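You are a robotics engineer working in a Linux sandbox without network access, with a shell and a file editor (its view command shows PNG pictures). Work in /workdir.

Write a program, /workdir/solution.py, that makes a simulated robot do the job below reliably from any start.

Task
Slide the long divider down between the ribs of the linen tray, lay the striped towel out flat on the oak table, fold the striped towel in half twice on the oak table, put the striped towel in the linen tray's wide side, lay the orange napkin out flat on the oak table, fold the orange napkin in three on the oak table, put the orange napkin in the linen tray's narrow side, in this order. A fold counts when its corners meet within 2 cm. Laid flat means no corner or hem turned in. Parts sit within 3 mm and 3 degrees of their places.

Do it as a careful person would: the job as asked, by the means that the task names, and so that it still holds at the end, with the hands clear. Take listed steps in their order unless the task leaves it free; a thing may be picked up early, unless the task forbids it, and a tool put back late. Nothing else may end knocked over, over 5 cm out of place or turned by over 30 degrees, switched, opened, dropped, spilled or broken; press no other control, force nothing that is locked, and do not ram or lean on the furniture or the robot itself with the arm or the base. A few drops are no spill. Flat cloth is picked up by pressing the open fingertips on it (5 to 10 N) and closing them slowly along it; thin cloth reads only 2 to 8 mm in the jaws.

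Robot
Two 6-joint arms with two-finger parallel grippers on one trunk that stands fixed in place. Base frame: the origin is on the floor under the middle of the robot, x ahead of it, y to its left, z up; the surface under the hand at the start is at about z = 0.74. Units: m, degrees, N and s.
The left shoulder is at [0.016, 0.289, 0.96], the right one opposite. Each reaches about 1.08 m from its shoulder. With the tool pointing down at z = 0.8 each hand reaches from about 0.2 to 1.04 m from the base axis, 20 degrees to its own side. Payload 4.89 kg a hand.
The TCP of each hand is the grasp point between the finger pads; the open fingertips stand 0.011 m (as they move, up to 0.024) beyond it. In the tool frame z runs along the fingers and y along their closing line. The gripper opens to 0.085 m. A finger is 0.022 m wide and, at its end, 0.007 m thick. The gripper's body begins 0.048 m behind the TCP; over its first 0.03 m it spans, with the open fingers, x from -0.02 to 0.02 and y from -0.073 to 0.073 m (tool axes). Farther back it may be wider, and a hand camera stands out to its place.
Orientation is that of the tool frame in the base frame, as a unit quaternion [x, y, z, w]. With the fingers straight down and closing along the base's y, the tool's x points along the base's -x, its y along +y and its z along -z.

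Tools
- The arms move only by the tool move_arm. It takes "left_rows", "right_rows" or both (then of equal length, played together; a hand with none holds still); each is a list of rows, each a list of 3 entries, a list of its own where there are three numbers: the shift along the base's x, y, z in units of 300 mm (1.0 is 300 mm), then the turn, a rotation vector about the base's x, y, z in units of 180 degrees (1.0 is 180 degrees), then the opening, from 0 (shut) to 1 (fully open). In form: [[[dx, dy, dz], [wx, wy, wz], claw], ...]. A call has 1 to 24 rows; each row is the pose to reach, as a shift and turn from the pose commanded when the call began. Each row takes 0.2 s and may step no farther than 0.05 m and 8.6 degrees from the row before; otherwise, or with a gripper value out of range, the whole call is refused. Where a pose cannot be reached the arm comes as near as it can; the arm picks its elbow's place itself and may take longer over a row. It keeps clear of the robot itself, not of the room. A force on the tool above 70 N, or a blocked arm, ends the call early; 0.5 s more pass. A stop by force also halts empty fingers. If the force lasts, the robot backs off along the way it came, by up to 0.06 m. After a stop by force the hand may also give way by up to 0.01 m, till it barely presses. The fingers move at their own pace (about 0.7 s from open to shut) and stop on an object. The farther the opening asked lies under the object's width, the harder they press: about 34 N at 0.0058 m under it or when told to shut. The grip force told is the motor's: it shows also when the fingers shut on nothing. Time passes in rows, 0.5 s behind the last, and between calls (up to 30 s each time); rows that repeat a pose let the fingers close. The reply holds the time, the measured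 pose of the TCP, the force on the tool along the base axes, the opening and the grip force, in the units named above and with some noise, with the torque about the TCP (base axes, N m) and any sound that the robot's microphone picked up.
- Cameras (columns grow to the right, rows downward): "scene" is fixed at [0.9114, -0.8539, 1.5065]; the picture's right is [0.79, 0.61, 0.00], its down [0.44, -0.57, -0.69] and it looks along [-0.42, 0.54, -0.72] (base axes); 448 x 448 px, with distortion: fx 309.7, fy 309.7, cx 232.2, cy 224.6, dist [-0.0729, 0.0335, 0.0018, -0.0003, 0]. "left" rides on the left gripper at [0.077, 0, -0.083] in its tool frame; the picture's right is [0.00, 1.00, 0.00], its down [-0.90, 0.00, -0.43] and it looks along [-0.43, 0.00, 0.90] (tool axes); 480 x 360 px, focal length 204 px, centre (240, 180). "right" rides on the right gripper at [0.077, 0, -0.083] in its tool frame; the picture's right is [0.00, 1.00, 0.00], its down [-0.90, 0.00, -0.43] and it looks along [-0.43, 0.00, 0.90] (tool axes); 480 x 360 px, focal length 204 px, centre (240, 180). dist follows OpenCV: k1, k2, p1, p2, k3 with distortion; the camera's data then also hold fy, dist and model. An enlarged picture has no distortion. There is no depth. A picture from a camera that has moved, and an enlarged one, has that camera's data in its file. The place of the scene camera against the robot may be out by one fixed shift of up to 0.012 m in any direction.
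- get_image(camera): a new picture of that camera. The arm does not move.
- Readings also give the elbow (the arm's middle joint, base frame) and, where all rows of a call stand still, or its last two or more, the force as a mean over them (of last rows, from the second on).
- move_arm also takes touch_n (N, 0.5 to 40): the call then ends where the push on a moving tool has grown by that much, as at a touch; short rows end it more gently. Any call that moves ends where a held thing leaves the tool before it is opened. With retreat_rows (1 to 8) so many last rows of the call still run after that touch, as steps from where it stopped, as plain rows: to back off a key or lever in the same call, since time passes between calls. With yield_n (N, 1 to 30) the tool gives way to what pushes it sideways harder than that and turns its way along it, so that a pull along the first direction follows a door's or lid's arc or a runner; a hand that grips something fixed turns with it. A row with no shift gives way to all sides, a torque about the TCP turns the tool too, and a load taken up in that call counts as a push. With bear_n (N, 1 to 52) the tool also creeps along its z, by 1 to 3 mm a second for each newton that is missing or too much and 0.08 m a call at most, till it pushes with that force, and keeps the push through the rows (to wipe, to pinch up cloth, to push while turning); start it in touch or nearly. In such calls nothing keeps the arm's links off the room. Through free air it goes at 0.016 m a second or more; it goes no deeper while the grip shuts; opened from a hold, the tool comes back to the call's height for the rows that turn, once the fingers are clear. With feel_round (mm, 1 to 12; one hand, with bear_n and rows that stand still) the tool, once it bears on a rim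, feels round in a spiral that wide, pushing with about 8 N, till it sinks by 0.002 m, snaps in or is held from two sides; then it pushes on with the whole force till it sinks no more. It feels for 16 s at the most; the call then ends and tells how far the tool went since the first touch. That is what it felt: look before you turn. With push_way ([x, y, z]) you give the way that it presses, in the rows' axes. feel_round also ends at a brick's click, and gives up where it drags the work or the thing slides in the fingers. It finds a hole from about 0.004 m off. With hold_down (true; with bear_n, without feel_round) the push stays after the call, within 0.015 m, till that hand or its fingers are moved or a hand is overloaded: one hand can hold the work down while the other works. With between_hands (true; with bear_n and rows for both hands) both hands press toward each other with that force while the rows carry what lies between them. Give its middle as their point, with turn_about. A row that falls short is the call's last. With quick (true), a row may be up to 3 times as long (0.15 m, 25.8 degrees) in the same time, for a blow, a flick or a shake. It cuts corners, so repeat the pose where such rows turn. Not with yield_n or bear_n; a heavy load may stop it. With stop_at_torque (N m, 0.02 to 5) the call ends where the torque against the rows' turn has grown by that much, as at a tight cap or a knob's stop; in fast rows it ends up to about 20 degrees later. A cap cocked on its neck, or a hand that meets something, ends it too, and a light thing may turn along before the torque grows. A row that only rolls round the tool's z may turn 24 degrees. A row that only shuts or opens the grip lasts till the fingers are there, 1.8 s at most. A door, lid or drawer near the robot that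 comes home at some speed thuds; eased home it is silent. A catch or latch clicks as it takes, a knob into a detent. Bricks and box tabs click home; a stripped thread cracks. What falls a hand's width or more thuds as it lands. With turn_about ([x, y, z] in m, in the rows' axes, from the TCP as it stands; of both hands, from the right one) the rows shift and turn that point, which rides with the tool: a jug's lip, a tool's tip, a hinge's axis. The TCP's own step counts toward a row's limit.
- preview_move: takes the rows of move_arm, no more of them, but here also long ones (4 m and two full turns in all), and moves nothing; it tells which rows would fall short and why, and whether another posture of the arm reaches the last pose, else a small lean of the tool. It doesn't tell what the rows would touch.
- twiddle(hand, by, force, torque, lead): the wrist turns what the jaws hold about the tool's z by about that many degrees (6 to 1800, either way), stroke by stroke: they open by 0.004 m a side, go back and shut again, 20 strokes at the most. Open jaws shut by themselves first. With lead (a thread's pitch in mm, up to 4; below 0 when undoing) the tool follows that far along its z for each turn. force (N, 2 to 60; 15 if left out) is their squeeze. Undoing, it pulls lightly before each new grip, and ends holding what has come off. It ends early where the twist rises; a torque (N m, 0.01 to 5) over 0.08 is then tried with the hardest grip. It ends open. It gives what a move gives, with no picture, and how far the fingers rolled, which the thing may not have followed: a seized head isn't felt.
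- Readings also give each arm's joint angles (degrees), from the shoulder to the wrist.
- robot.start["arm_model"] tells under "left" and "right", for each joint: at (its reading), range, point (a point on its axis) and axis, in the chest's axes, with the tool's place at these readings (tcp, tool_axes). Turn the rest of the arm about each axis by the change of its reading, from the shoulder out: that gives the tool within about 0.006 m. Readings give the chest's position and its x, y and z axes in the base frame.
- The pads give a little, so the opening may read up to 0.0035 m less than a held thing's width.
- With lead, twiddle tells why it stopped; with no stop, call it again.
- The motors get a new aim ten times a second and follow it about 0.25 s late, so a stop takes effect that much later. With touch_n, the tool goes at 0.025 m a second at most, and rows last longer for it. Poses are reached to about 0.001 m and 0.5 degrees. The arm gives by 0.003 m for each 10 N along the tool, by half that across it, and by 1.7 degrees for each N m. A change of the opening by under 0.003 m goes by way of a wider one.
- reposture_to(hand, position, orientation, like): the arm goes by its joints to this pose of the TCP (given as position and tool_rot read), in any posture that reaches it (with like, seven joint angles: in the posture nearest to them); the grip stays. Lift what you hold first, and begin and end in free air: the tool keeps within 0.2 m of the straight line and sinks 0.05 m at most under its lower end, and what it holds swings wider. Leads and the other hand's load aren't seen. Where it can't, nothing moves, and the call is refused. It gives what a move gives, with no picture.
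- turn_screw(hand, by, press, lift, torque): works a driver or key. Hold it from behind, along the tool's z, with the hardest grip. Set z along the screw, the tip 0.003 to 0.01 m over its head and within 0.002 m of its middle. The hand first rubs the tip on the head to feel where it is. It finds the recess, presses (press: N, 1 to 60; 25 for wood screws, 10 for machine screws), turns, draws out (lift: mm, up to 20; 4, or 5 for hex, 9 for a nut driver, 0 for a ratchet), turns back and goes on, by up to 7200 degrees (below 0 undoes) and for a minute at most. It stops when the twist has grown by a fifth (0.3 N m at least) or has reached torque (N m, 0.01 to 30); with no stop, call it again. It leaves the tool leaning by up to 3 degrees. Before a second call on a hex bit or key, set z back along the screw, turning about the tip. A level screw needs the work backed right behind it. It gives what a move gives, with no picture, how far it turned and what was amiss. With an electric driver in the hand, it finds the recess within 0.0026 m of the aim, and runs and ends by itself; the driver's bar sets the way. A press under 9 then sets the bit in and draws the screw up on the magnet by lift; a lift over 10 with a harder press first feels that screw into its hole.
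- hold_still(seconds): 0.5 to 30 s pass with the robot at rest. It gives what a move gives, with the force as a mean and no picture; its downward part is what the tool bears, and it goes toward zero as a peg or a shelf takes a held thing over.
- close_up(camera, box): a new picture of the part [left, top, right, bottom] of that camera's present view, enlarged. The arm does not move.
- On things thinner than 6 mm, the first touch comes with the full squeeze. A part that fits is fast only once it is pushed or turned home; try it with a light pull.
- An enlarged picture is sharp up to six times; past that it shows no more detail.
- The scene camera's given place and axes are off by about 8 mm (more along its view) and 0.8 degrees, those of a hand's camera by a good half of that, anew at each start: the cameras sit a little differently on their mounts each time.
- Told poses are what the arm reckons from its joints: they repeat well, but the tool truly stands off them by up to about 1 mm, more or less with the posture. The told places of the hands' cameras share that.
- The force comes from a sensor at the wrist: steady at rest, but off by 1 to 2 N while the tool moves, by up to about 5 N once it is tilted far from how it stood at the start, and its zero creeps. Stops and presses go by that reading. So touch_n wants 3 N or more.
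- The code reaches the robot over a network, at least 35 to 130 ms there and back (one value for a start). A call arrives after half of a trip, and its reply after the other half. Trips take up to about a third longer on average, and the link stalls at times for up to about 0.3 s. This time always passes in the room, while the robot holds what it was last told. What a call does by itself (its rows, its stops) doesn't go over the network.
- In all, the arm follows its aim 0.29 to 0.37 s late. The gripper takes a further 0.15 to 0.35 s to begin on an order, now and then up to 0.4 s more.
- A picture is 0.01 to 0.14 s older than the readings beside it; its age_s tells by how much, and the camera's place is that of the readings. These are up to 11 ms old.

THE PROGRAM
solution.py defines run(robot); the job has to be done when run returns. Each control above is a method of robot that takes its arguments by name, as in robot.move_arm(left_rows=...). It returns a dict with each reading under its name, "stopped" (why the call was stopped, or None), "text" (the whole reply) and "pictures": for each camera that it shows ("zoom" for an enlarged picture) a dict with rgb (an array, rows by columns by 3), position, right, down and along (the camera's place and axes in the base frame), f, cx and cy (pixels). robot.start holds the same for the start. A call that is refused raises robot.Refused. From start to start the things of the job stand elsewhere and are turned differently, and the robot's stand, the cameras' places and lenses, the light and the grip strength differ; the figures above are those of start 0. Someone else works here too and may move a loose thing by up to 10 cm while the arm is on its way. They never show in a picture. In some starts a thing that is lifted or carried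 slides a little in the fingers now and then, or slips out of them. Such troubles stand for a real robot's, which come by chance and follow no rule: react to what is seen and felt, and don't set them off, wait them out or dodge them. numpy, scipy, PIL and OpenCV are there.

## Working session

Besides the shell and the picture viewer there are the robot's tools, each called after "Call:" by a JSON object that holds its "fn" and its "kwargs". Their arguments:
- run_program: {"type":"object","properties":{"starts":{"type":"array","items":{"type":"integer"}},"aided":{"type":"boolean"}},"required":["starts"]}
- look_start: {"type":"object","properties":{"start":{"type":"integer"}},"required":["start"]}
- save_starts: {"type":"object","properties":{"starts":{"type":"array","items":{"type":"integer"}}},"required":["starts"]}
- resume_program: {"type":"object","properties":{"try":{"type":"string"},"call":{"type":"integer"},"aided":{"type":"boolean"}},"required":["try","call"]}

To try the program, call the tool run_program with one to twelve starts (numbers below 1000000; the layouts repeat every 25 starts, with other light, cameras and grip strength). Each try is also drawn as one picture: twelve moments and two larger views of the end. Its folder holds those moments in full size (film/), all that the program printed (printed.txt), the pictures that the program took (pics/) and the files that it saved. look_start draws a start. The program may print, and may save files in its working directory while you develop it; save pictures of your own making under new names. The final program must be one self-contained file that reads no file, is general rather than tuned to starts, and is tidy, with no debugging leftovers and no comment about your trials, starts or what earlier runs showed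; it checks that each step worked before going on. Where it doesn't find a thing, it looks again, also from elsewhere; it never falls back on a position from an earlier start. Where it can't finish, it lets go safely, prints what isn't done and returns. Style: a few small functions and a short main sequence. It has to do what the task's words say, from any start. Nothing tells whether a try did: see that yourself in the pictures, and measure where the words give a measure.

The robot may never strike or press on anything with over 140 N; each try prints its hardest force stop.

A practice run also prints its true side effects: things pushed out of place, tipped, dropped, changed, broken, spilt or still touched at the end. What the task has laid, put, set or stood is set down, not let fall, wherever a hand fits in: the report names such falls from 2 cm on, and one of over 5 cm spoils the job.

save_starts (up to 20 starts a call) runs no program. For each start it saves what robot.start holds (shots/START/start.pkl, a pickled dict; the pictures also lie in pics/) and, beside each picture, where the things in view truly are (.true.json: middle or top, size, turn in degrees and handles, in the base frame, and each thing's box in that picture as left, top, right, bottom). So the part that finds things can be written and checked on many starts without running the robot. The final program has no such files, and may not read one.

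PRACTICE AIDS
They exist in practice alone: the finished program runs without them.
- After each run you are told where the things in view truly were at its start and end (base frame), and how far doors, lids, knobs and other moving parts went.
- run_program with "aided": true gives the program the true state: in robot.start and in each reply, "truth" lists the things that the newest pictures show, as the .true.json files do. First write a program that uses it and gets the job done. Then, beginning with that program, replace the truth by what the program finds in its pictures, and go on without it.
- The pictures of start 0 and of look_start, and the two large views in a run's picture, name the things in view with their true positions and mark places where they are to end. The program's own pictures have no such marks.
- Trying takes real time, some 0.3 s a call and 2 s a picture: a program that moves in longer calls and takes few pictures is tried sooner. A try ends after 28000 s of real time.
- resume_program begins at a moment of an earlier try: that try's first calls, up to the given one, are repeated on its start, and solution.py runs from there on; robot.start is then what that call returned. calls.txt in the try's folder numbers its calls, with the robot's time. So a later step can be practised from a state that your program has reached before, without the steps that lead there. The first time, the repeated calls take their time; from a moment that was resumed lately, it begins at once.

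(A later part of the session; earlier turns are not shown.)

```bash
cd /workdir; for s in 0 4 22; do echo == $s; cat runs/048_start$s/log.txt | grep -v "fit . [0-9]* [13] " | cut -c1-190 | tail -n +5 | head -26; done
```

```text
== 0
  48 fit D 34 4 4 [29.7,266.6,2.6][-2.49,0.06,1.28] 0.72
  48 fit D 34 4 4 [29.1,261.3,-3.9][-51.6,0.11,1.37] 0.60
  48 fit D 34 4 4 [32.1,259.7,16.4][63.59,-0.2,1.16] 0.60
  60 carry [30.1,265.9,60.0][0.0,-0.11,1.14] 8.1
  62 fit T 39 4 2 [590.7,185.8] -1.60 0.82
  65 carry [-0.4,-0.3,59.8][-0.23,-0.12,0.22] 8.1
  65 fit D 42 2 4 [-2.7,-0.3,66.1][-0.23,-0.11,0.22] 0.95
  73 ex [-0.0,-0.1,-0.2][-0.7,-0.3,0.7] [-0.0,-0.0,-0.2][-0.7,-0.3,0.7] [-0.2,0.1,-0.4][0.4,0.7,-1.0] [0.4,-0.0,-0.0][-0.0,-1.0,0.3] [0.4,-0.0,-0.0][-0.0,-1.0,0.3]
  73 carry [0.3,-0.0,44.0][0.0,-0.34,0.11] 8.1
  74 fit D 45 2 4 [-0.6,-0.0,26.6][0.0,-3.33,0.11] 0.93
  76 carry [-0.4,0.3,56.3][0.23,-3.21,0.1] 8.1
  76 fit D 48 2 4 [-0.6,0.3,56.4][0.23,-3.29,0.1] 0.95
  84 ex [-0.3,-0.1,0.1][-0.5,0.4,0.4] [-0.3,-0.1,0.1][-0.5,0.4,0.4] [-0.3,-0.1,0.1][-0.5,0.4,0.4] [0.4,0.6,-0.2][0.6,-0.6,0.3] [0.3,-0.5,0.3][0.6,-0.6,0.3]
  84 carry [0.3,-0.5,44.3][0.19,-0.2,0.11] 8.1
  85 fit D 51 2 4 [0.5,-0.5,25.6][0.19,-0.21,0.11] 0.96
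  88   ! stopped in row 1 (left hand): the force on the tool changed by as much as was asked; the commanded pose now lies on the row's line, as far along as th
  91 fit D 54 2 4 [6.0,0.0,0.4][0.0,-0.19,-0.0] 0.87
  91 AGAIN the divider is not seated
 104 fit D 60 4 4 [0.8,265.3,68.1][-45.05,37.91,-29.02] 0.70
 104 fit D 60 4 4 [-8.9,207.8,-24.0][-32.29,-0.77,0.44] 0.48
 104 fit D 60 4 4 [-33.5,229.7,11.7][-34.22,-0.65,0.51] 0.42
 119 fit D 66 4 4 [57.1,213.6,9.4][7.12,-0.37,-0.06] 0.46
 119 fit D 66 4 4 [59.1,221.3,-18.4][-26.83,5.24,-3.18] 0.33
 119 fit D 66 4 4 [46.0,213.0,14.1][24.79,-0.61,0.06] 0.44
 134 fit D 72 4 4 [-0.3,0.4,0.5][0.05,0.08,0.02] 0.87
 134 fit D 72 4 4 [0.3,-1.0,0.5][-72.34,5.77,-4.15] 0.51
== 4
  47 fit D 34 4 4 [44.9,302.9,6.8][0.16,0.09,10.68] 0.91
  47 fit D 34 4 4 [46.0,298.4,-0.1][-53.32,0.08,10.68] 0.62
  47 fit D 34 4 4 [43.5,310.0,-1.9][69.57,0.1,10.66] 0.64
  60 RAISE carry Again('the divider slipped out of the fingers')
  60 AGAIN the divider slipped out of the fingers
  72 fit D 40 4 4 [44.2,301.9,7.0][0.05,0.11,10.51] 0.89
  72 fit D 40 4 4 [45.2,297.4,0.1][-53.56,0.11,10.51] 0.60
  72 fit D 40 4 4 [44.3,299.5,12.8][67.73,5.6,14.41] 0.51
  84 carry [44.3,301.5,60.1][0.13,0.22,10.62] 8.0
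  86 fit T 45 4 2 [746.3,237.7] -0.86 0.80
  90 carry [-0.4,-0.4,59.6][0.0,0.0,-0.05] 8.0
  90 fit D 48 2 4 [-1.8,-0.4,58.7][0.0,-0.21,-0.05] 0.88
  98 ex [-0.2,-0.2,-0.1][-0.0,-0.6,-0.2] [-0.2,-0.2,-0.1][-0.0,-0.6,-0.2] [-0.1,-0.2,0.2][-0.7,0.7,-0.2] [-0.1,-0.2,-0.1][-0.0,-0.6,-0.2] [-0.1,-0.2,-0.1][-0.0,-0.6,-0.2]
  98 carry [-0.1,-0.2,43.9][0.0,-0.21,-0.05] 8.0
  99   ! stopped in row 1 (left hand): the force on the tool changed by as much as was asked; the commanded pose now lies on the row's line, as far along as th
  99 fit D 51 2 4 [-0.2,-0.2,33.8][-0.0,-0.17,-0.05] 0.89
 101 carry [-0.7,0.1,64.2][0.23,0.17,-0.05] 8.0
 101 fit D 54 2 4 [2.6,0.1,64.4][0.23,0.36,-0.05] 0.91
 108 ex [0.6,0.4,0.8][0.7,0.7,-0.2] [0.6,0.4,0.8][0.7,0.7,-0.2] [0.0,0.2,-0.1][-1.0,0.4,-0.2] [0.1,0.3,-0.4][-0.0,-1.0,-0.2] [0.0,0.3,0.3][1.0,-0.3,1.6]
 108 carry [-0.0,0.3,44.3][0.35,-0.1,0.52] 8.0
 110 fit D 57 2 4 [-2.2,0.3,26.9][0.35,3.13,0.54] 0.89
 112 carry [-1.8,0.8,56.9][0.46,3.24,0.43] 8.0
 112 fit D 60 2 4 [-2.3,0.8,57.8][0.46,3.09,0.43] 0.88
 120 ex [-0.1,0.7,1.2][0.1,0.3,0.5] [-0.1,0.7,1.2][0.1,0.3,0.5] [0.6,-0.3,-0.4][0.1,0.3,0.5] [0.6,-0.3,-0.4][0.1,0.3,0.5] [0.1,0.7,0.4][0.1,0.3,0.5]
 120 carry [0.1,0.7,44.4][0.02,0.11,0.17] 8.0
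 121   ! stopped in row 1 (left hand): the force on the tool changed by as much as was asked; the commanded pose now lies on the row's line, as far along as th
== 22
  48 fit D 34 4 4 [54.8,312.0,5.6][-1.06,0.64,-15.88] 0.67
  48 fit D 34 4 4 [51.8,309.5,-0.3][-38.37,-0.06,-16.43] 0.61
  48 fit D 34 4 4 [58.5,326.2,-11.4][79.76,-0.04,-16.43] 0.84
  64 AGAIN the divider is not gripped
  76 fit D 40 4 4 [59.2,327.2,7.7][-0.84,-0.03,-16.95] 0.78
  76 fit D 40 4 4 [59.3,327.2,7.6][-0.79,0.01,-16.91] 0.73
  76 fit D 40 4 4 [65.2,340.0,-7.6][82.27,1.3,-15.86] 0.62
  88 carry [58.6,327.3,60.2][-0.08,-0.24,-16.64] 8.0
  90 fit T 45 4 2 [606.4,288.2] 0.77 0.95
  94 carry [-0.2,0.8,59.4][-0.34,0.0,-0.08] 8.0
  94 fit D 48 2 4 [-0.1,0.8,59.9][-0.34,-0.02,-0.08] 0.95
 102 ex [0.0,0.2,0.3][0.0,-0.4,-0.2] [0.0,0.2,0.3][0.0,-0.4,-0.2] [0.0,0.2,0.3][0.0,-0.4,-0.2] [0.0,0.2,0.3][0.0,-0.4,-0.2] [0.0,0.2,-0.0][0.0,-0.4,0.1]
 102 carry [-0.0,0.2,44.0][-0.0,-0.13,0.03] 8.0
 103   ! stopped in row 1 (left hand): the force on the tool changed by as much as was asked; the commanded pose now lies on the row's line, as far along as th
 103 fit D 51 2 4 [0.4,0.2,35.9][-0.0,-0.13,0.03] 0.93
 105 carry [0.5,0.3,66.3][0.01,0.67,0.15] 8.0
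 105 fit D 54 2 4 [0.5,0.3,65.8][0.01,0.67,0.15] 0.95
 113 ex [-0.7,-0.3,0.2][-0.0,2.0,0.4] [-0.7,-0.3,0.2][-0.0,2.0,0.4] [-0.5,-0.4,0.0][-0.3,-0.4,0.4] [0.3,0.6,-0.3][-0.3,-0.4,0.4] [0.5,-0.3,0.4][1.0,0.6,0.4]
 113 carry [0.5,-0.4,44.4][0.35,0.21,0.15] 8.0
 114 fit D 57 2 4 [0.6,-0.4,26.7][0.35,0.28,0.15] 0.95
 120 fit D 60 2 4 [0.8,-0.0,0.6][0.0,-0.2,-0.0] 0.86
 120 SEATED
```

```bash
cd /workdir && ls dev dev/p && wc -l dev/p/*.py && cat dev/p/1_base.py dev/p/2_see.py
```

```text
dev:
at.sh
b.sh
base.py
c1.py
cloth1.py
cloth2.py
cloth3.py
crop.py
dbg.py
e.py
e1.py
e10.py
e11.py
e12.py
e13.py
e2.py
e20.py
e25.py
e26.py
e28.py
e3.py
e33.py
e38.py
e39.py
e4.py
e42.py
e43.py
e5.py
e6.py
e7.py
e8.py
e9.py
ed.py
hook.py
lay.py
m1.py
mont.py
off.py
p
sum.py
x.py

dev/p:
1_base.py
2_see.py
3_scene.py
4_divider.py
  196 dev/p/1_base.py
  144 dev/p/2_see.py
   87 dev/p/3_scene.py
  122 dev/p/4_divider.py
  549 total
"""Fit the divider into the linen tray, then flatten, fold and stow the towel and the napkin."""
from dataclasses import dataclass, replace
from itertools import product

import cv2
import numpy as np
from scipy.ndimage import gaussian_filter1d
from scipy.spatial.transform import Rotation as Rot

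X, Y, UP = np.eye(3)
HANDS = ("left", "right")
SHOULDER = {"left": np.array([0.06, 0.42, 0.96]), "right": np.array([0.06, -0.42, 0.96])}
TABLE = 0.74                            # height of the table top
TIP = 0.024                             # from the TCP to the shut fingertips
WRIST = 0.266                           # from the wrist to the shut fingertips
CAMERA = np.array([0.077, 0, -0.107])   # from the shut fingertips to the camera, in tool axes
OPEN = 0.085

TABLE_SIZE, MOULDING = np.array([0.78, 1.2]), 0.01   # the flat top, and the edge round it
TRAY_SIZE = np.array([0.36, 0.35, 0.045])
DIVIDER_SIZE = np.array([0.344, 0.008, 0.05])
TRAY_FLOOR = 0.005
BEVEL = 0.002                           # radius of the wooden edges
SLOT, WIDE_SIDE, NARROW_SIDE = -0.03, 0.071, -0.101   # across the tray, from its middle

# Weights on the logarithm of red, green and blue. HUE does not change with the light's colour.
HUE, GREY, BRIGHT = np.array([[-1, 1.5, -0.5], [-1, 0, 1], [0.5, 0.5, 0]])
PALE_WOOD = HUE + 0.04 * BRIGHT
DARK_WOOD = -HUE + 0.1 * GREY - 0.15 * BRIGHT


class Failed(Exception):
    """A step cannot be finished."""


    """A thing was moved, missed or lost: the step has to begin again with a new look."""


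# ---------------------------------------------------------------- geometry

def length(v):
    return np.linalg.norm(v, axis=-1)


def unit(v):
    return v / length(v)[..., None]


def level(v):
    return unit(v * (X + Y))


def heading(v):
    return np.degrees(np.arctan2(v[1], v[0]))


def turn(axis, angle):
    return Rot.from_rotvec(axis * np.radians(angle))


def way(angle):
    return turn(UP, angle).apply(X)


def at(p, height=0.0):
    """The point at this height above the table."""
    return np.array([p[0], p[1], TABLE + height])


def middle(*points):
    return at(np.mean(points, 0))


def tool(yaw=0.0, pitch=0.0):
    """Fingers down, closing across the direction yaw; pitch leans the wrist back from it."""
    return turn(UP, yaw) * turn(Y, 180 - pitch)


def twist(rot):
    """The turn away from the wrist's middle position; going along it never winds the wrist up."""
    return (rot * tool().inv()).as_rotvec()


def grid(low, high, step, height=0.0):
    x, y = np.mgrid[low[0]:high[0]:step, low[1]:high[1]:step]
    return np.dstack([x, y, np.full(x.shape, TABLE + height)])


@dataclass
class Box:
    """A rigid thing; its shade is higher inside its outline than outside."""
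    centre: np.ndarray
    rot: Rot
    size: np.ndarray
    shade: np.ndarray

    def point(self, local):
        return self.centre + self.rot.apply(local)

    def moved(self, change):
        return replace(self, centre=self.point(change[:3]), rot=self.rot * Rot.from_rotvec(change[3:]))

    def outline(self, eye):
        """The middle and direction, in the box's axes, of each edge that bounds it as seen from eye."""
        eye, half = self.rot.inv().apply(eye - self.centre), self.size / 2
        for (along, u, v), a, b in product(((X, Y, UP), (Y, UP, X), (UP, X, Y)), (-1, 1), (-1, 1)):
            if (a * eye @ u > half @ u) != (b * eye @ v > half @ v):
                yield (a * u + b * v) * (half - BEVEL), along


# ---------------------------------------------------------------- moving

class Arms:
    """Moves the hands through goals of the form {hand: (fingertip place, orientation, opening)}."""

    def __init__(self, robot):
        self.robot, self.last, self.aim = robot, robot.start, {}
        for hand in HANDS:
            self.aim[hand] = (*self.pose(hand), OPEN)

    def pose(self, hand):
        rot = Rot.from_quat(self.last[hand + "_tool_rot"])
        return self.last[hand + "_position"] + rot.apply(UP * TIP), rot

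    def width(self, hand):
        return self.last[hand + "_gripper_width"]

    def push(self, hand):
        return self.last[hand + "_contact_force"][2]

    def path(self, goals, step, rows):
        """Cut the way into rows; what a goal leaves out stays as it is."""
        now, path = {h: self.aim[h] for h in goals[0]}, []
        for goal in goals:
            goal = {h: [old if new is None else new for new, old in zip((*goal[h], None, None), now[h])]
                    for h in now}
            spin = {h: twist(goal[h][1]) - twist(now[h][1]) for h in now}
            count = max(max(length(goal[h][0] - now[h][0]) / step, length(spin[h]) / 0.14, rows) for h in now)
            for t in np.linspace(0, 1, int(np.ceil(count)) + 1)[1:]:
                path.append({h: (p + t * (goal[h][0] - p), Rot.from_rotvec(twist(rot) + t * spin[h]) * tool(),
                                 gap + t * (goal[h][2] - gap)) for h, (p, rot, gap) in now.items()})
            now = path[-1]
        return path

    def row(self, hand, pose):
        (p0, rot0, _), (p, rot, gap) = self.aim[hand], pose
        shift = p - p0 - (rot.apply(UP) - rot0.apply(UP)) * TIP
        spin = (rot * rot0.inv()).as_rotvec()
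        return [(shift / 0.3).tolist(), (spin / np.pi).tolist(), float(np.clip(gap / OPEN, 0, 1))]

    def go(self, *goals, step=0.045, rows=1, hold=0, **options):
        """Pass through the goals; returns why the move fell short, or None."""
        path = self.path(goals, step, rows)
        path += path[-1:] * hold
        while path:
            part, hands = path[:24], list(path[0])
            self.last = self.robot.move_arm(
                **{h + "_rows": [self.row(h, poses[h]) for poses in part] for h in hands}, **options)
            stop = self.last["stopped"] or ("out of reach" if "out of reach" in self.last["text"] else None)
            if not stop:
                self.aim.update(part[-1])
                path = path[24:]
                continue
            self.aim.update({h: (*self.pose(h), self.aim[h][2]) for h in hands})
            if "left the tool" not in self.last["text"] or any(part[-1][h][2] < 1e-6 for h in hands):
                return stop
            # Open fingers that come off a cloth are reported as a loss; go on from the row reached.
            off = [sum(length(poses[h][0] - self.aim[h][0]) for h in hands) for poses in part]
            reached = np.argmin(off - 1e-4 * np.arange(len(off)))
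            path = self.path(path[min(reached + 1, len(path) - 1):], 0.045, 1)
        return None

    def shift(self, hands, by, gap=None, **options):
        return self.go({h: (self.aim[h][0] + by, None, gap) for h in hands}, **options)

    def exactly(self, hand, p, rot):
        """Go to a pose, then take up what the readings show to be missing."""
        self.go({hand: (p, rot)}, step=0.01, hold=2)
        for _ in range(2):
            (aim_p, aim_rot, _), (now_p, now_rot) = self.aim[hand], self.pose(hand)
            self.go({hand: (aim_p + p - now_p, rot * now_rot.inv() * aim_rot)}, hold=1)


def reach(hand, p, rot):
    """The goal for this pose, leaned as little as the arm needs to get there."""
    axis = np.cross(UP, level(p - SHOULDER[hand]))
    for angle in sorted(range(-40, 41, 2), key=abs):
        leaned = turn(axis, angle) * rot
        wrist = p - leaned.apply(UP * WRIST) - SHOULDER[hand]
        radius = length(wrist[:2])
        if radius > 0.335 and np.hypot(np.sqrt(radius ** 2 - 0.134 ** 2) - 0.1, wrist[2]) < 0.79:
            return {hand: (p, leaned)}
    return {hand: (p, rot)}


# ---------------------------------------------------------------- seeing

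class Camera:
    def __init__(self, arms, hand):
        self.arms, self.hand = arms, hand
        self.mount = np.zeros(6)    # how far it is shifted and turned from its told place
        self.offset = np.zeros(3)   # how far its arm's reckoning is from the left arm's
        self.oak = np.zeros(3)      # the log colour that it gives the table

    def aim(self, target, offset, yaw):
        """The goal that puts the camera at this offset from the target, seen clear of the fingers."""
        rot = tool(yaw, np.degrees(np.arctan2(-way(yaw) @ offset, offset[2])) - 8)
        p, rot = reach(self.hand, target + offset - rot.apply(CAMERA), rot)[self.hand]
        return {self.hand: (p, rot, OPEN)}

    def look(self, target=None, offset=None, yaw=90):
        if target is not None:
            self.arms.go(self.aim(target, offset, yaw), hold=3)
        return View(self, self.arms.robot.get_image(camera=self.hand)["pictures"][self.hand])

    def close_ups(self, view, points):
        """Enlarged pictures round those of the points that the present view shows."""
        half, views = np.array([48, 36]), []
        for pixel in view.pixels(points)[np.isfinite(view.colours(points)[:, 0])]:
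            centre = np.clip(pixel.astype(int), half, view.rgb.shape[1::-1] - half)
            reply = self.arms.robot.close_up(camera=self.hand, box=np.r_[centre - half, centre + half].tolist())
            views.append(View(self, reply["pictures"]["zoom"]))
        return views


class View:
    def __init__(self, camera, picture):
        self.camera, self.rgb = camera, picture["rgb"].astype(np.float32)
        self.place = np.array(picture["position"])
        self.axes = np.array([picture[name] for name in ("right", "down", "along")])
        self.focal, self.centre = picture["f"], np.array([picture["cx"], picture["cy"]]) - 0.5

    def frame(self):
        """The camera's corrected place and axes."""
        mount, place = self.camera.mount, self.place + self.camera.offset
        return place + mount[:3] @ self.axes, Rot.from_rotvec(mount[3:]).as_matrix() @ self.axes

    def pixels(self, points):
        eye, axes = self.frame()
        seen = (points - eye) @ axes.T
        return self.centre + self.focal * seen[..., :2] / np.maximum(seen[..., 2:], 0.01)

    def colours(self, points):
        """Log colour, relative to oak, at each point; NaN outside the picture and behind the fingers."""
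        pixels = self.pixels(points).reshape(len(points), -1, 2).astype(np.float32)
        rgb = cv2.remap(self.rgb, pixels, None, cv2.INTER_LINEAR, borderValue=(np.nan,) * 3)
        u, v = np.moveaxis((pixels - self.centre) / self.focal, -1, 0)
        rgb[v > np.where(abs(u) < 0.25, 0.6, 0.1)] = np.nan
        return np.log(rgb + 8).reshape(points.shape) - self.camera.oak


def average(values, axis=0):
    """The mean of the values that are known."""
    count = np.isfinite(values).sum(axis)
    return np.nansum(values, axis) / np.where(count, count, np.nan)


def mosaic(views, points):
    return average([view.colours(points) for view in views])


def best_rectangle(points, maps, size, yaws):
    """The place and yaw where a rectangle stands out most from its border in every one of the maps."""
    step = points[1, 0, 0] - points[0, 0, 0]
    cells = np.dstack(np.mgrid[-60:61, -60:61]) * step
    found = []
    for yaw in yaws:
        beyond = (abs(cells @ turn(UP, yaw).as_matrix()[:2, :2]) - np.divide(size, 2)).max(-1)
        inside, border = beyond < 0, abs(beyond - 0.02) < 0.015
        kernel = inside / inside.sum() - border / border.sum()
        match = np.min([cv2.filter2D(np.nan_to_num(m), -1, kernel) for m in maps], 0)
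        found.append((match.max(), points.reshape(-1, 3)[match.argmax()], yaw))
    return max(found, key=lambda candidate: candidate[0])[1:]


def edge_marks(view, box, span):
    """Steps of shade within span of the box's outline: (spot, edge direction, ray), and the spots tried."""
    (eye, axes), marks, tried = view.frame(), [], 0
    step = length(box.centre - eye) / view.focal / 3
    blur = max(3.5, span / step / 8)
    margin = int(2 * blur)
    across = BEVEL + np.arange(-int(span / step) - margin - 2, int(span / step) + margin + 3) * step
    for centre, along in box.outline(eye):
        half = box.size @ along / 2 - 0.011
        spots = centre + np.outer(np.linspace(-half, half, int(half / 0.007) + 1), along)
        points, edge = box.point(spots), box.rot.apply(along)
        out = unit(np.cross(edge, points[0] - eye))
        out *= np.sign(out @ (points[0] - box.centre))
        patch = across[:, None, None] * out + np.linspace(-0.007, 0.007, 21)[:, None] * edge
        shades = view.colours(points[:, None, None] + patch).mean(2) @ box.shade
        for spot, point, shade in zip(spots, points, shades):
            if np.isfinite(shade).all():
                tried += 1
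                fall = -gaussian_filter1d(shade, blur, order=1, mode="nearest")[margin:-margin] * blur * 2.5
                if fall.max() > 0.05 and 0 < fall.argmax() < len(fall) - 1:
                    marks.append((spot, along, axes @ (point + across[margin + fall.argmax()] * out - eye)))
    return np.reshape(marks, (-1, 3, 3)), tried


def misses(view, box, marks):
    """How far each mark's ray passes outside its edge."""
    (eye, axes), rot = view.frame(), box.rot.as_matrix()
    spots, normals = marks[:, 0] @ rot.T, unit(np.cross(marks[:, 1] @ rot.T, marks[:, 2] @ axes))
    return ((eye - box.centre - spots) * normals).sum(1) * np.sign((spots * normals).sum(1)) - BEVEL


def solve(errors, values, doubt):
    """Least squares that ignores outliers more and more; doubt is how large each value may well be."""
    for scale in np.geomspace(8, 1, 8 if len(values) else 0):
        now = errors(values)
        slopes = np.array([errors(values + nudge) - now for nudge in 1e-6 * np.eye(len(values))]) / 1e-6
        weighted = slopes / (1 + (now / scale) ** 2) ** 2
        values = values - np.linalg.solve(weighted @ slopes.T + np.diag(doubt ** -2),
                                          weighted @ now + values / doubt ** 2)
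    return values


def fit(box, views, free, spans, cameras=()):
    """Fit the free shifts and turns of a box, and the mounts of the cameras given, to its outline.

    Returns the box and the share of the outline that bears it out."""
    free = np.eye(6)[list(free)]
    for span in spans if views else ():
        marks, tried = zip(*(edge_marks(view, box, span) for view in views))
        noise = [span / 12 + 0.4 * length(box.centre - view.place) / view.focal for view in views]

        def errors(values):
            for camera, mount in zip(cameras, values[len(free):].reshape(-1, 6)):
                camera.mount = mount
            moved = box.moved(values[:len(free)] @ free)
            return np.concatenate([misses(v, moved, m) / n for v, m, n in zip(views, marks, noise)])

        start = np.concatenate([np.zeros(len(free)), *(camera.mount for camera in cameras)])
        values = solve(errors, start, np.where(np.arange(len(start)) < len(free), 0.2, 0.01))
        share = np.sum(abs(errors(values)) < 2) / max(sum(tried), 12)
        box = box.moved(values[:len(free)] @ free)
    return box, share if views else 0.0
```

```bash
cd /workdir && cat dev/p/3_scene.py dev/p/4_divider.py
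```

```text
# ---------------------------------------------------------------- table and tray

ON_TABLE, IN_ITS_PLANE, ANY_WAY = (0, 1, 5), (0, 2, 4), range(6)   # the ways a box may move in a fit
BESIDE_TRAY = (-0.03, -0.31, 0.33)


class Bench:
    """The robot's arms and cameras, and what they have found of the table and the tray."""

    def __init__(self, robot):
        self.arms = Arms(robot)
        self.left, self.right = (Camera(self.arms, hand) for hand in HANDS)
        self.near = self.end = self.tray = None   # x of the table's near edge, y of its left end

    def table(self, step, height=0.0, margin=0.0):
        """A grid over the table, this far in from its edges."""
        low = np.array([self.near, self.end - TABLE_SIZE[1]])
        return grid(low + margin, low + TABLE_SIZE - margin, step, height)

    def watch(self):
        """Take a view of the whole tray from its side with the right camera."""
        return self.right.look(self.tray.centre, BESIDE_TRAY, 90)


def find_table(bench, views):
    """Find the near and left edges, where the warm wood gives way to the floor."""
    points = grid([0.1, 0.1], [0.75, 1.0], 0.002)
    rgb = np.exp(mosaic(views, points) + bench.left.oak)
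    warmth, edges = cv2.blur(np.maximum(rgb[..., 0] - rgb[..., 2], 0), (3, 3)), []
    for axis, inward in ((0, 1), (1, -1)):
        inner, outer = (np.roll(warmth, sign * inward * 3, axis) for sign in (-1, 1))
        rise = np.nansum(inner - outer, 1 - axis)
        best = 10 + np.argmax(np.nansum((inner - outer) / (outer + 15), 1 - axis)[10:-10])
        around = slice(best - 7, best + 8)
        weights = np.maximum(rise[around] - rise[best] / 4, 1e-6)
        edges.append(np.average(points.take(0, 1 - axis)[around, axis], weights=weights))
    bench.near, bench.end = edges[0] + MOULDING, edges[1] - MOULDING


def learn_oak(bench, views):
    colours = mosaic(views, bench.table(0.01)[2:15]).reshape(-1, 3)
    views[0].camera.oak += np.nan_to_num(average(colours))


def spot_tray(bench, views):
    points = bench.table(0.005, TRAY_SIZE[2])
    colours = mosaic(views, points)
    pale = np.clip(colours @ HUE, 0, 0.15) * (colours @ GREY < 0.45)
    centre, yaw = best_rectangle(points, [pale], TRAY_SIZE[:2], range(-39, 40, 3))
    tray = Box(at(centre, TRAY_SIZE[2] / 2), turn(UP, yaw), TRAY_SIZE, PALE_WOOD)
    return fit(tray, views, ON_TABLE, (0.025, 0.012))[0]


def rim_views(view, tray):
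    corners = np.array(list(product((-0.43, 0.43), (-0.46, 0.46), [0.1]))) * TRAY_SIZE
    return view.camera.close_ups(view, tray.point(corners))


def calibrate(camera, tray, free, poses):
    """Find the error of a camera's mount from the way the tray's rim looks in several poses."""
    whole, close = [], []
    for offset, yaw in poses:
        whole.append(camera.look(tray.centre, offset, yaw))
        close += rim_views(whole[-1], tray)
    tray, _ = fit(tray, whole, free, (0.018, 0.005), [camera])
    tray, share = fit(tray, close, free, (0.003, 0.0012), [camera])
    if share < 0.6:
        camera.mount = np.zeros(6)
        raise Again("the tray is not seen clearly")
    return tray, whole


def survey(bench):
    """Find the table and the tray, and calibrate both cameras."""
    bench.arms.go({"right": (at([0.5, -0.45], 0.35), tool())})
    wide = [bench.left.look(at([0.55, y]), [0, 0, 0.52], -90) for y in (0.15, 0.42, 0.7)]
    find_table(bench, wide)
    learn_oak(bench, wide)
    poses = ([-0.15, 0.05, 0.46], -90), ([0, 0.05, 0.44], -90), ([-0.07, -0.05, 0.44], 90)
    bench.tray, _ = calibrate(bench.left, spot_tray(bench, wide), ON_TABLE, poses)
    find_table(bench, wide)
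    bench.arms.shift(["left"], Y * 0.25)
    seen, views = calibrate(bench.right, bench.tray, ON_TABLE, (([-0.12, -0.1, 0.44], -90), (BESIDE_TRAY, 90)))
    bench.right.offset += bench.tray.centre - seen.centre
    learn_oak(bench, views)


def refind_tray(bench):
    """See whether the tray is where it was, and measure it anew if not."""
    view = bench.watch()
    if fit(bench.tray, rim_views(view, bench.tray), (), (0.002,))[1] < 0.6:
        view = bench.right.look(bench.tray.centre, [-0.1, -0.25, 0.48], 90)
        tray = spot_tray(bench, [view])
        bench.tray, _ = fit(tray, rim_views(view, tray), ON_TABLE, (0.008, 0.003, 0.0012))
        bench.watch()


# ---------------------------------------------------------------- divider

def end_views(view, divider):
    return view.camera.close_ups(view, divider.point(np.outer([-0.12, 0.12], X)))


def find_divider(bench):
    """Look at the tray and the stand from both sides; the divider may stand, lean or lie anywhere there."""
    points = bench.table(0.005, 0.03, 0.035)
    for back, over in ((0.06, 0.18), (0.14, 0.27), (0.1, 0.0)):
        dark, close = [], []
        for aside, yaw in ((-0.2, 90), (0.27, -90)):
            view = bench.left.look(at(bench.tray.centre + Y * over), [-back, aside, 0.45], yaw)
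            dark.append(np.clip(view.colours(points) @ DARK_WOOD, 0, 0.4))
            centre, angle = best_rectangle(points, dark, (DIVIDER_SIZE[0], 0.025), range(-90, 90, 3))
            guess = Box(centre, turn(UP, angle), DIVIDER_SIZE, DARK_WOOD)
            close += end_views(view, guess)
        fits = [fit(guess.moved(np.r_[0, 0, 0, roll, 0, 0]), close, ANY_WAY, (0.025, 0.015, 0.008, 0.004))
                for roll in (0, -1, 1)]
        divider, share = max(fits, key=lambda result: result[1])
        if share > 0.5 and length(divider.centre - centre) < 0.07:
            return divider
    raise Again("the divider is not found")


def in_hand(arms, spot, hold):
    """Where the divider is when the fingertips are at spot and the tool is turned as hold, in its axes."""
    p, rot = arms.pose("left")
    return Box(p - (rot * hold.inv()).apply(spot), rot * hold.inv(), DIVIDER_SIZE, DARK_WOOD)


def take(arms, divider, spot, hold, width):
    p, rot = divider.point(spot), divider.rot * hold
    back = rot.apply(-UP)
    arms.go({"left": (p + back * 0.07 + UP * 0.08, rot, width + 0.022)}, {"left": (p + back * 0.055,)})
    stop = arms.go({"left": (p,)}, touch_n=6)
    if not stop:
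        arms.shift(["left"], 0, 0.0, rows=3, hold=3)
    if stop or abs(arms.width("left") - width) > 0.005:
        arms.shift(["left"], 0, width + 0.022, hold=2)
        arms.shift(["left"], back * 0.08)
        raise Again("the divider is not gripped")
    return in_hand(arms, spot, hold)


def carry(arms, divider, *places, exact=False, **options):
    """Bring the held divider through these places (centre, orientation); returns where it then is."""
    p, rot = arms.pose("left")
    spot, hold = divider.rot.inv().apply(p - divider.centre), divider.rot.inv() * rot
    poses = [(centre + turned.apply(spot), turned * hold) for centre, turned in places]
    arms.go(*({"left": pose} for pose in poses), step=0.025, **options)
    if exact:
        arms.exactly("left", *poses[-1])
    if arms.width("left") < 0.003:
        raise Again("the divider slipped out of the fingers")
    return in_hand(arms, spot, hold)


def pick_up_divider(bench):
    """Lift the divider upright. One that lies flat is first laid over the table's edge to get under it."""
    arms, divider = bench.arms, find_divider(bench)
    quarter = max(range(4), key=lambda k: (divider.rot * turn(X, 90 * k)).apply(UP)[2])
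    divider = divider.moved(np.r_[0, 0, 0, np.pi * (quarter // 2), 0, 0])
    spot = -UP * 0.009
    if quarter % 2:
        divider = take(arms, divider, Y * 0.004, turn(X, 90) * tool(), DIVIDER_SIZE[2])
        ledge, lying = [bench.near + 0.29, bench.end - 0.016], turn(UP, -15) * turn(X, -90)
        divider = carry(arms, divider, (at(divider.centre, 0.09), divider.rot),
                        (at(ledge, 0.08), lying), (at(ledge, 0.03), lying))
        divider = carry(arms, divider, (at(ledge, 0.003), lying), touch_n=4)
        arms.shift(["left"], 0, 0.07, rows=3, hold=2)
        arms.shift(["left"], UP * 0.12)
        spot = np.array([-0.06, 0, 0.008])
    divider = take(arms, divider, spot, tool(), DIVIDER_SIZE[1])
    upright = turn(UP, heading(divider.rot.apply(X)))
    return carry(arms, divider, (at(divider.centre, 0.085), divider.rot), (at(divider.centre, 0.09), upright))


def measure_divider(bench, divider):
    """Where the divider truly is in the plane of the slot; it can shift and tilt in the fingers."""
    view = bench.right.look()
    divider, _ = fit(divider, [view], IN_ITS_PLANE, (0.025, 0.015, 0.008))
    return fit(divider, end_views(view, divider), IN_ITS_PLANE, (0.008, 0.004))


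def insert_divider(bench):
    arms, divider = bench.arms, pick_up_divider(bench)
    refind_tray(bench)
    tray, jams = bench.tray, {-1: 0, 1: 0}
    seat = at(tray.point(Y * SLOT), TRAY_FLOOR + DIVIDER_SIZE[2] / 2)
    divider = carry(arms, divider, (seat + UP * 0.06, tray.rot))
    for _ in range(10):
        near, far = (0.001 * (0, 0, 1, -1, 2, -2)[jams[end] % 6] for end in (-1, 1))
        goal = Box(seat, tray.rot, DIVIDER_SIZE, DARK_WOOD).moved(
            np.r_[0, (near + far) / 2, 0, 0, 0, (far - near) / DIVIDER_SIZE[0]])
        divider, _ = measure_divider(bench, divider)
        divider = carry(arms, divider, (goal.centre + UP * 0.044, goal.rot), exact=True)
        arms.shift(["left"], -UP * 0.018, touch_n=6)
        divider, _ = measure_divider(bench, replace(divider, centre=divider.centre - UP * 0.018))
        rise = divider.rot.apply(X)[2] * DIVIDER_SIZE[0] / 2
        if divider.centre[2] + abs(rise) < seat[2] + 0.031:
            arms.shift(["left"], UP * (seat[2] - divider.centre[2] - 0.002), touch_n=10)
            break
        jams[1 if rise > 0 else -1] += 1
        divider = carry(arms, divider, (divider.centre + UP * 0.03, divider.rot))
    arms.shift(["left"], 0, 0.03, rows=3, hold=2)
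    arms.shift(["left"], UP * 0.15)
    divider, share = measure_divider(bench, goal)
    if share < 0.4 or length(divider.centre - seat) > 0.004:
        raise Again("the divider is not seated")
```

```bash
cd /workdir && cat dev/b.sh dev/hook.py dev/x.py dev/ed.py dev/off.py
```

```text
#!/bin/bash
cd /workdir; cat dev/p/*.py dev/hook.py dev/x.py > solution.py; python3 -c "import solution"

# ================= debug hook
import pickle, traceback
np.set_printoptions(precision=1, suppress=True, linewidth=250)
KNOWN, REC, CLOCK = {}, [], [0]
def log(*a):
    with open("log.txt", "a") as f: print("%4.0f" % CLOCK[0], *a, file=f)
def mm(v, d=0): return str(np.round(np.asarray(v, float) * 1000, d).astype(float if d else int).tolist()).replace(" ", "")
class Spy:
    def __init__(s, robot): s.robot, s.start, s.Refused, s.n = robot, robot.start, robot.Refused, 0; s.keep("start", {}, robot.start)
    def keep(s, name, kw, rep):
        KNOWN.update({x["name"]: x for x in (rep.get("truth") or [])}); CLOCK[0] = rep.get("time", CLOCK[0])
        if name in ("get_image", "close_up"):
            for p in rep["pictures"].values():
                pickle.dump(dict(pic=p, truth=rep.get("truth"), cam=kw["camera"], t=CLOCK[0], call=s.n, who=[f.name for f in traceback.extract_stack()][-9:-2], cal=STATE()), open("p%03d.pkl" % len(REC), "wb")); REC.append(1)
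        elif name == "move_arm":
            extra = [l for l in rep["text"].split("\n") if not l.startswith(("left_", "right_", "chest", "time", "left joints", "right joints", "hardest")) and "stops so far" not in l]
            if extra and not ("held thing" in rep["text"] and min(r[-1][2] for k, r in kw.items() if k.endswith("rows")) > 0): log("  !", " | ".join(extra).replace("; the commanded pose is now the measured one", "")[:150])
    def __getattr__(s, name):
        def call(**kw): s.n += 1; rep = getattr(s.robot, name)(**kw); s.keep(name, kw, rep); return rep
        return call
B = []
def STATE(): return B and dict(near=B[0].near, end=B[0].end, tray=B[0].tray and (B[0].tray.centre, B[0].tray.rot.as_quat()), left=(B[0].left.mount, B[0].left.oak.copy()), right=(B[0].right.mount, B[0].right.oak.copy()))
_init = Bench.__init__
def _i(s, r): _init(s, r); B.append(s)
Bench.__init__ = _i
def wrap(name, after):
    f = globals()[name]
    def g(*a, **k):
        try: r = f(*a, **k)
        except (Again, Failed) as e: log("RAISE", name, repr(e)); raise
        try: after(r, *a, **k)
        except Exception as e: log("hookerr", name, repr(e))
        return r
    globals()[name] = g
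def rel(box):
    if box.size is TRAY_SIZE or not B[0].tray: return mm(box.centre[:2], 1) + " %.2f" % heading(box.rot.apply(X))
    t = B[0].tray; return mm(t.rot.inv().apply(box.centre - at(t.point(Y * SLOT), 0.03)), 1) + mm((t.rot.inv() * box.rot).as_euler("xyz", degrees=True) / 1000, 2)
wrap("fit", lambda r, box, views, free, spans, cameras=(): log("fit", "T" if box.size is TRAY_SIZE else "D", len(REC), len(views), mm(spans[-1]), rel(r[0]), "%.2f" % r[1], *(mm(c.mount, 1) for c in cameras)))
wrap("carry", lambda r, *a, **k: log("carry", rel(r), mm(B[0].arms.width("left"), 1)))
wrap("survey", lambda r, b: log("table", mm([b.near, b.end], 1), KNOWN.get("oak table", {}).get("top"), KNOWN.get("linen tray", {}).get("centre")))
def guarded(f):
    def g(robot):
        try: f(robot)
        except Exception: log("EXC", traceback.format_exc()[-700:])
    return g
def run(robot):
    b = Bench(Spy(robot)); survey(b)
    for k in range(4):
        try: insert_divider(b); log("SEATED"); break
        except Again as e: log("AGAIN", e); b.arms.shift(["left"], UP * 0.1, OPEN)
def exactly(self, hand, p, rot):
    self.go({hand: (p, rot)}, step=0.01, hold=2); out = []
    def err(): q, r = self.pose(hand); out.append(mm(q - p, 1) + mm((r * rot.inv()).as_rotvec() * 0.172, 1))
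    err(); self.go({hand: (p, rot)}, hold=3); err()
    for _ in range(3):
        (aim_p, aim_rot, _), (now_p, now_rot) = self.aim[hand], self.pose(hand)
        self.go({hand: (aim_p + (p - now_p) * 0.6, Rot.from_rotvec((rot * now_rot.inv()).as_rotvec() * 0.6) * aim_rot)}, hold=2); err()
    log("ex", *out)
Arms.exactly = exactly
run = guarded(run)
import glob
def sub(a,b,files='dev/p/*.py'):
    hits=[f for f in glob.glob(files) if a in open(f).read()]
    assert len(hits)==1 and open(hits[0]).read().count(a)==1,(a,hits)
    s=open(hits[0]).read(); open(hits[0],'w').write(s.replace(a,b))
def redef(name,new,files='dev/p/*.py'):
    import re
    for f in glob.glob(files):
        s=open(f).read(); m=re.search(r'^( *)def %s\(.*?\n(?=\n*(?:\1[^ \n]|[^ \n]|\Z))'%name,s,re.S|re.M)
        if m: open(f,'w').write(s[:m.start()]+new.strip('\n')+'\n'+s[m.end():]); return
    raise KeyError(name)
import pickle,glob,time,os,sys
exec(''.join(open(f).read() for f in sorted(glob.glob('dev/p/*.py'))))
np.set_printoptions(precision=1,suppress=True,linewidth=200)
def load(run,k=None):
    D=[pickle.load(open(f,'rb')) for f in sorted(glob.glob(f'runs/{run}/p[0-9]*.pkl'))]
    b=Bench.__new__(Bench); b.left,b.right=Camera(None,'left'),Camera(None,'right'); c=D[min(24,len(D)-1) if k is None else k]['cal']
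    b.near,b.end=c['near'],c['end']; b.tray=Box(c['tray'][0],Rot.from_quat(c['tray'][1]),TRAY_SIZE,PALE_WOOD)
    for h in HANDS: getattr(b,h).mount,getattr(b,h).oak=c[h]
    return b,[View(getattr(b,d['cam']),d['pic']) for d in D],D
def draw(v,box=None,span=0.003,g=1):
    a=np.ascontiguousarray((255*(v.rgb/255)**g).astype(np.uint8)[...,::-1])
    if box is None: return a
    for c,al in box.outline(v.frame()[0]):
        p=v.pixels(box.point(c+np.outer(np.linspace(-.5,.5,40),al*box.size)))
        for q in p: cv2.circle(a,tuple(np.clip(q*16,-1e5,1e5).astype(int)),8,(255,255,0),-1,cv2.LINE_AA,4)
    for m in edge_marks(v,box,span)[0]:
        cv2.circle(a,tuple(((v.centre+v.focal*m[2,:2]/m[2,2])*16).astype(int)),16,(0,0,255),-1,cv2.LINE_AA,4)
    return a
def sheet(ims,cols,sc=1):
    ims=list(ims)
    while len(ims)%cols: ims.append(ims[0]*0)
    cv2.imwrite('/tmp/a.png',cv2.resize(np.vstack([np.hstack(ims[i:i+cols]) for i in range(0,len(ims),cols)]),None,fx=sc,fy=sc,interpolation=cv2.INTER_AREA))
if os.path.exists('/tmp/a.png'): os.remove('/tmp/a.png')
class Replay:
    def __init__(s,run,k=0): s.D=[pickle.load(open(f,'rb')) for f in sorted(glob.glob(f'runs/{run}/p[0-9]*.pkl'))]; s.k=k; s.robot=s; s.T={x['name']:x for d in s.D[:3] for x in d['truth'] or []}
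    def go(s,*a,**k): pass
    shift=go
    def get_image(s,camera,**k): s.k+=1; p=s.D[s.k-1]['pic']; return dict(pictures={camera:p,'zoom':p})
    close_up=get_image
def replay(run):
    b=Bench.__new__(Bench); b.arms=Replay(run); b.left,b.right=Camera(b.arms,'left'),Camera(b.arms,'right'); return b
```

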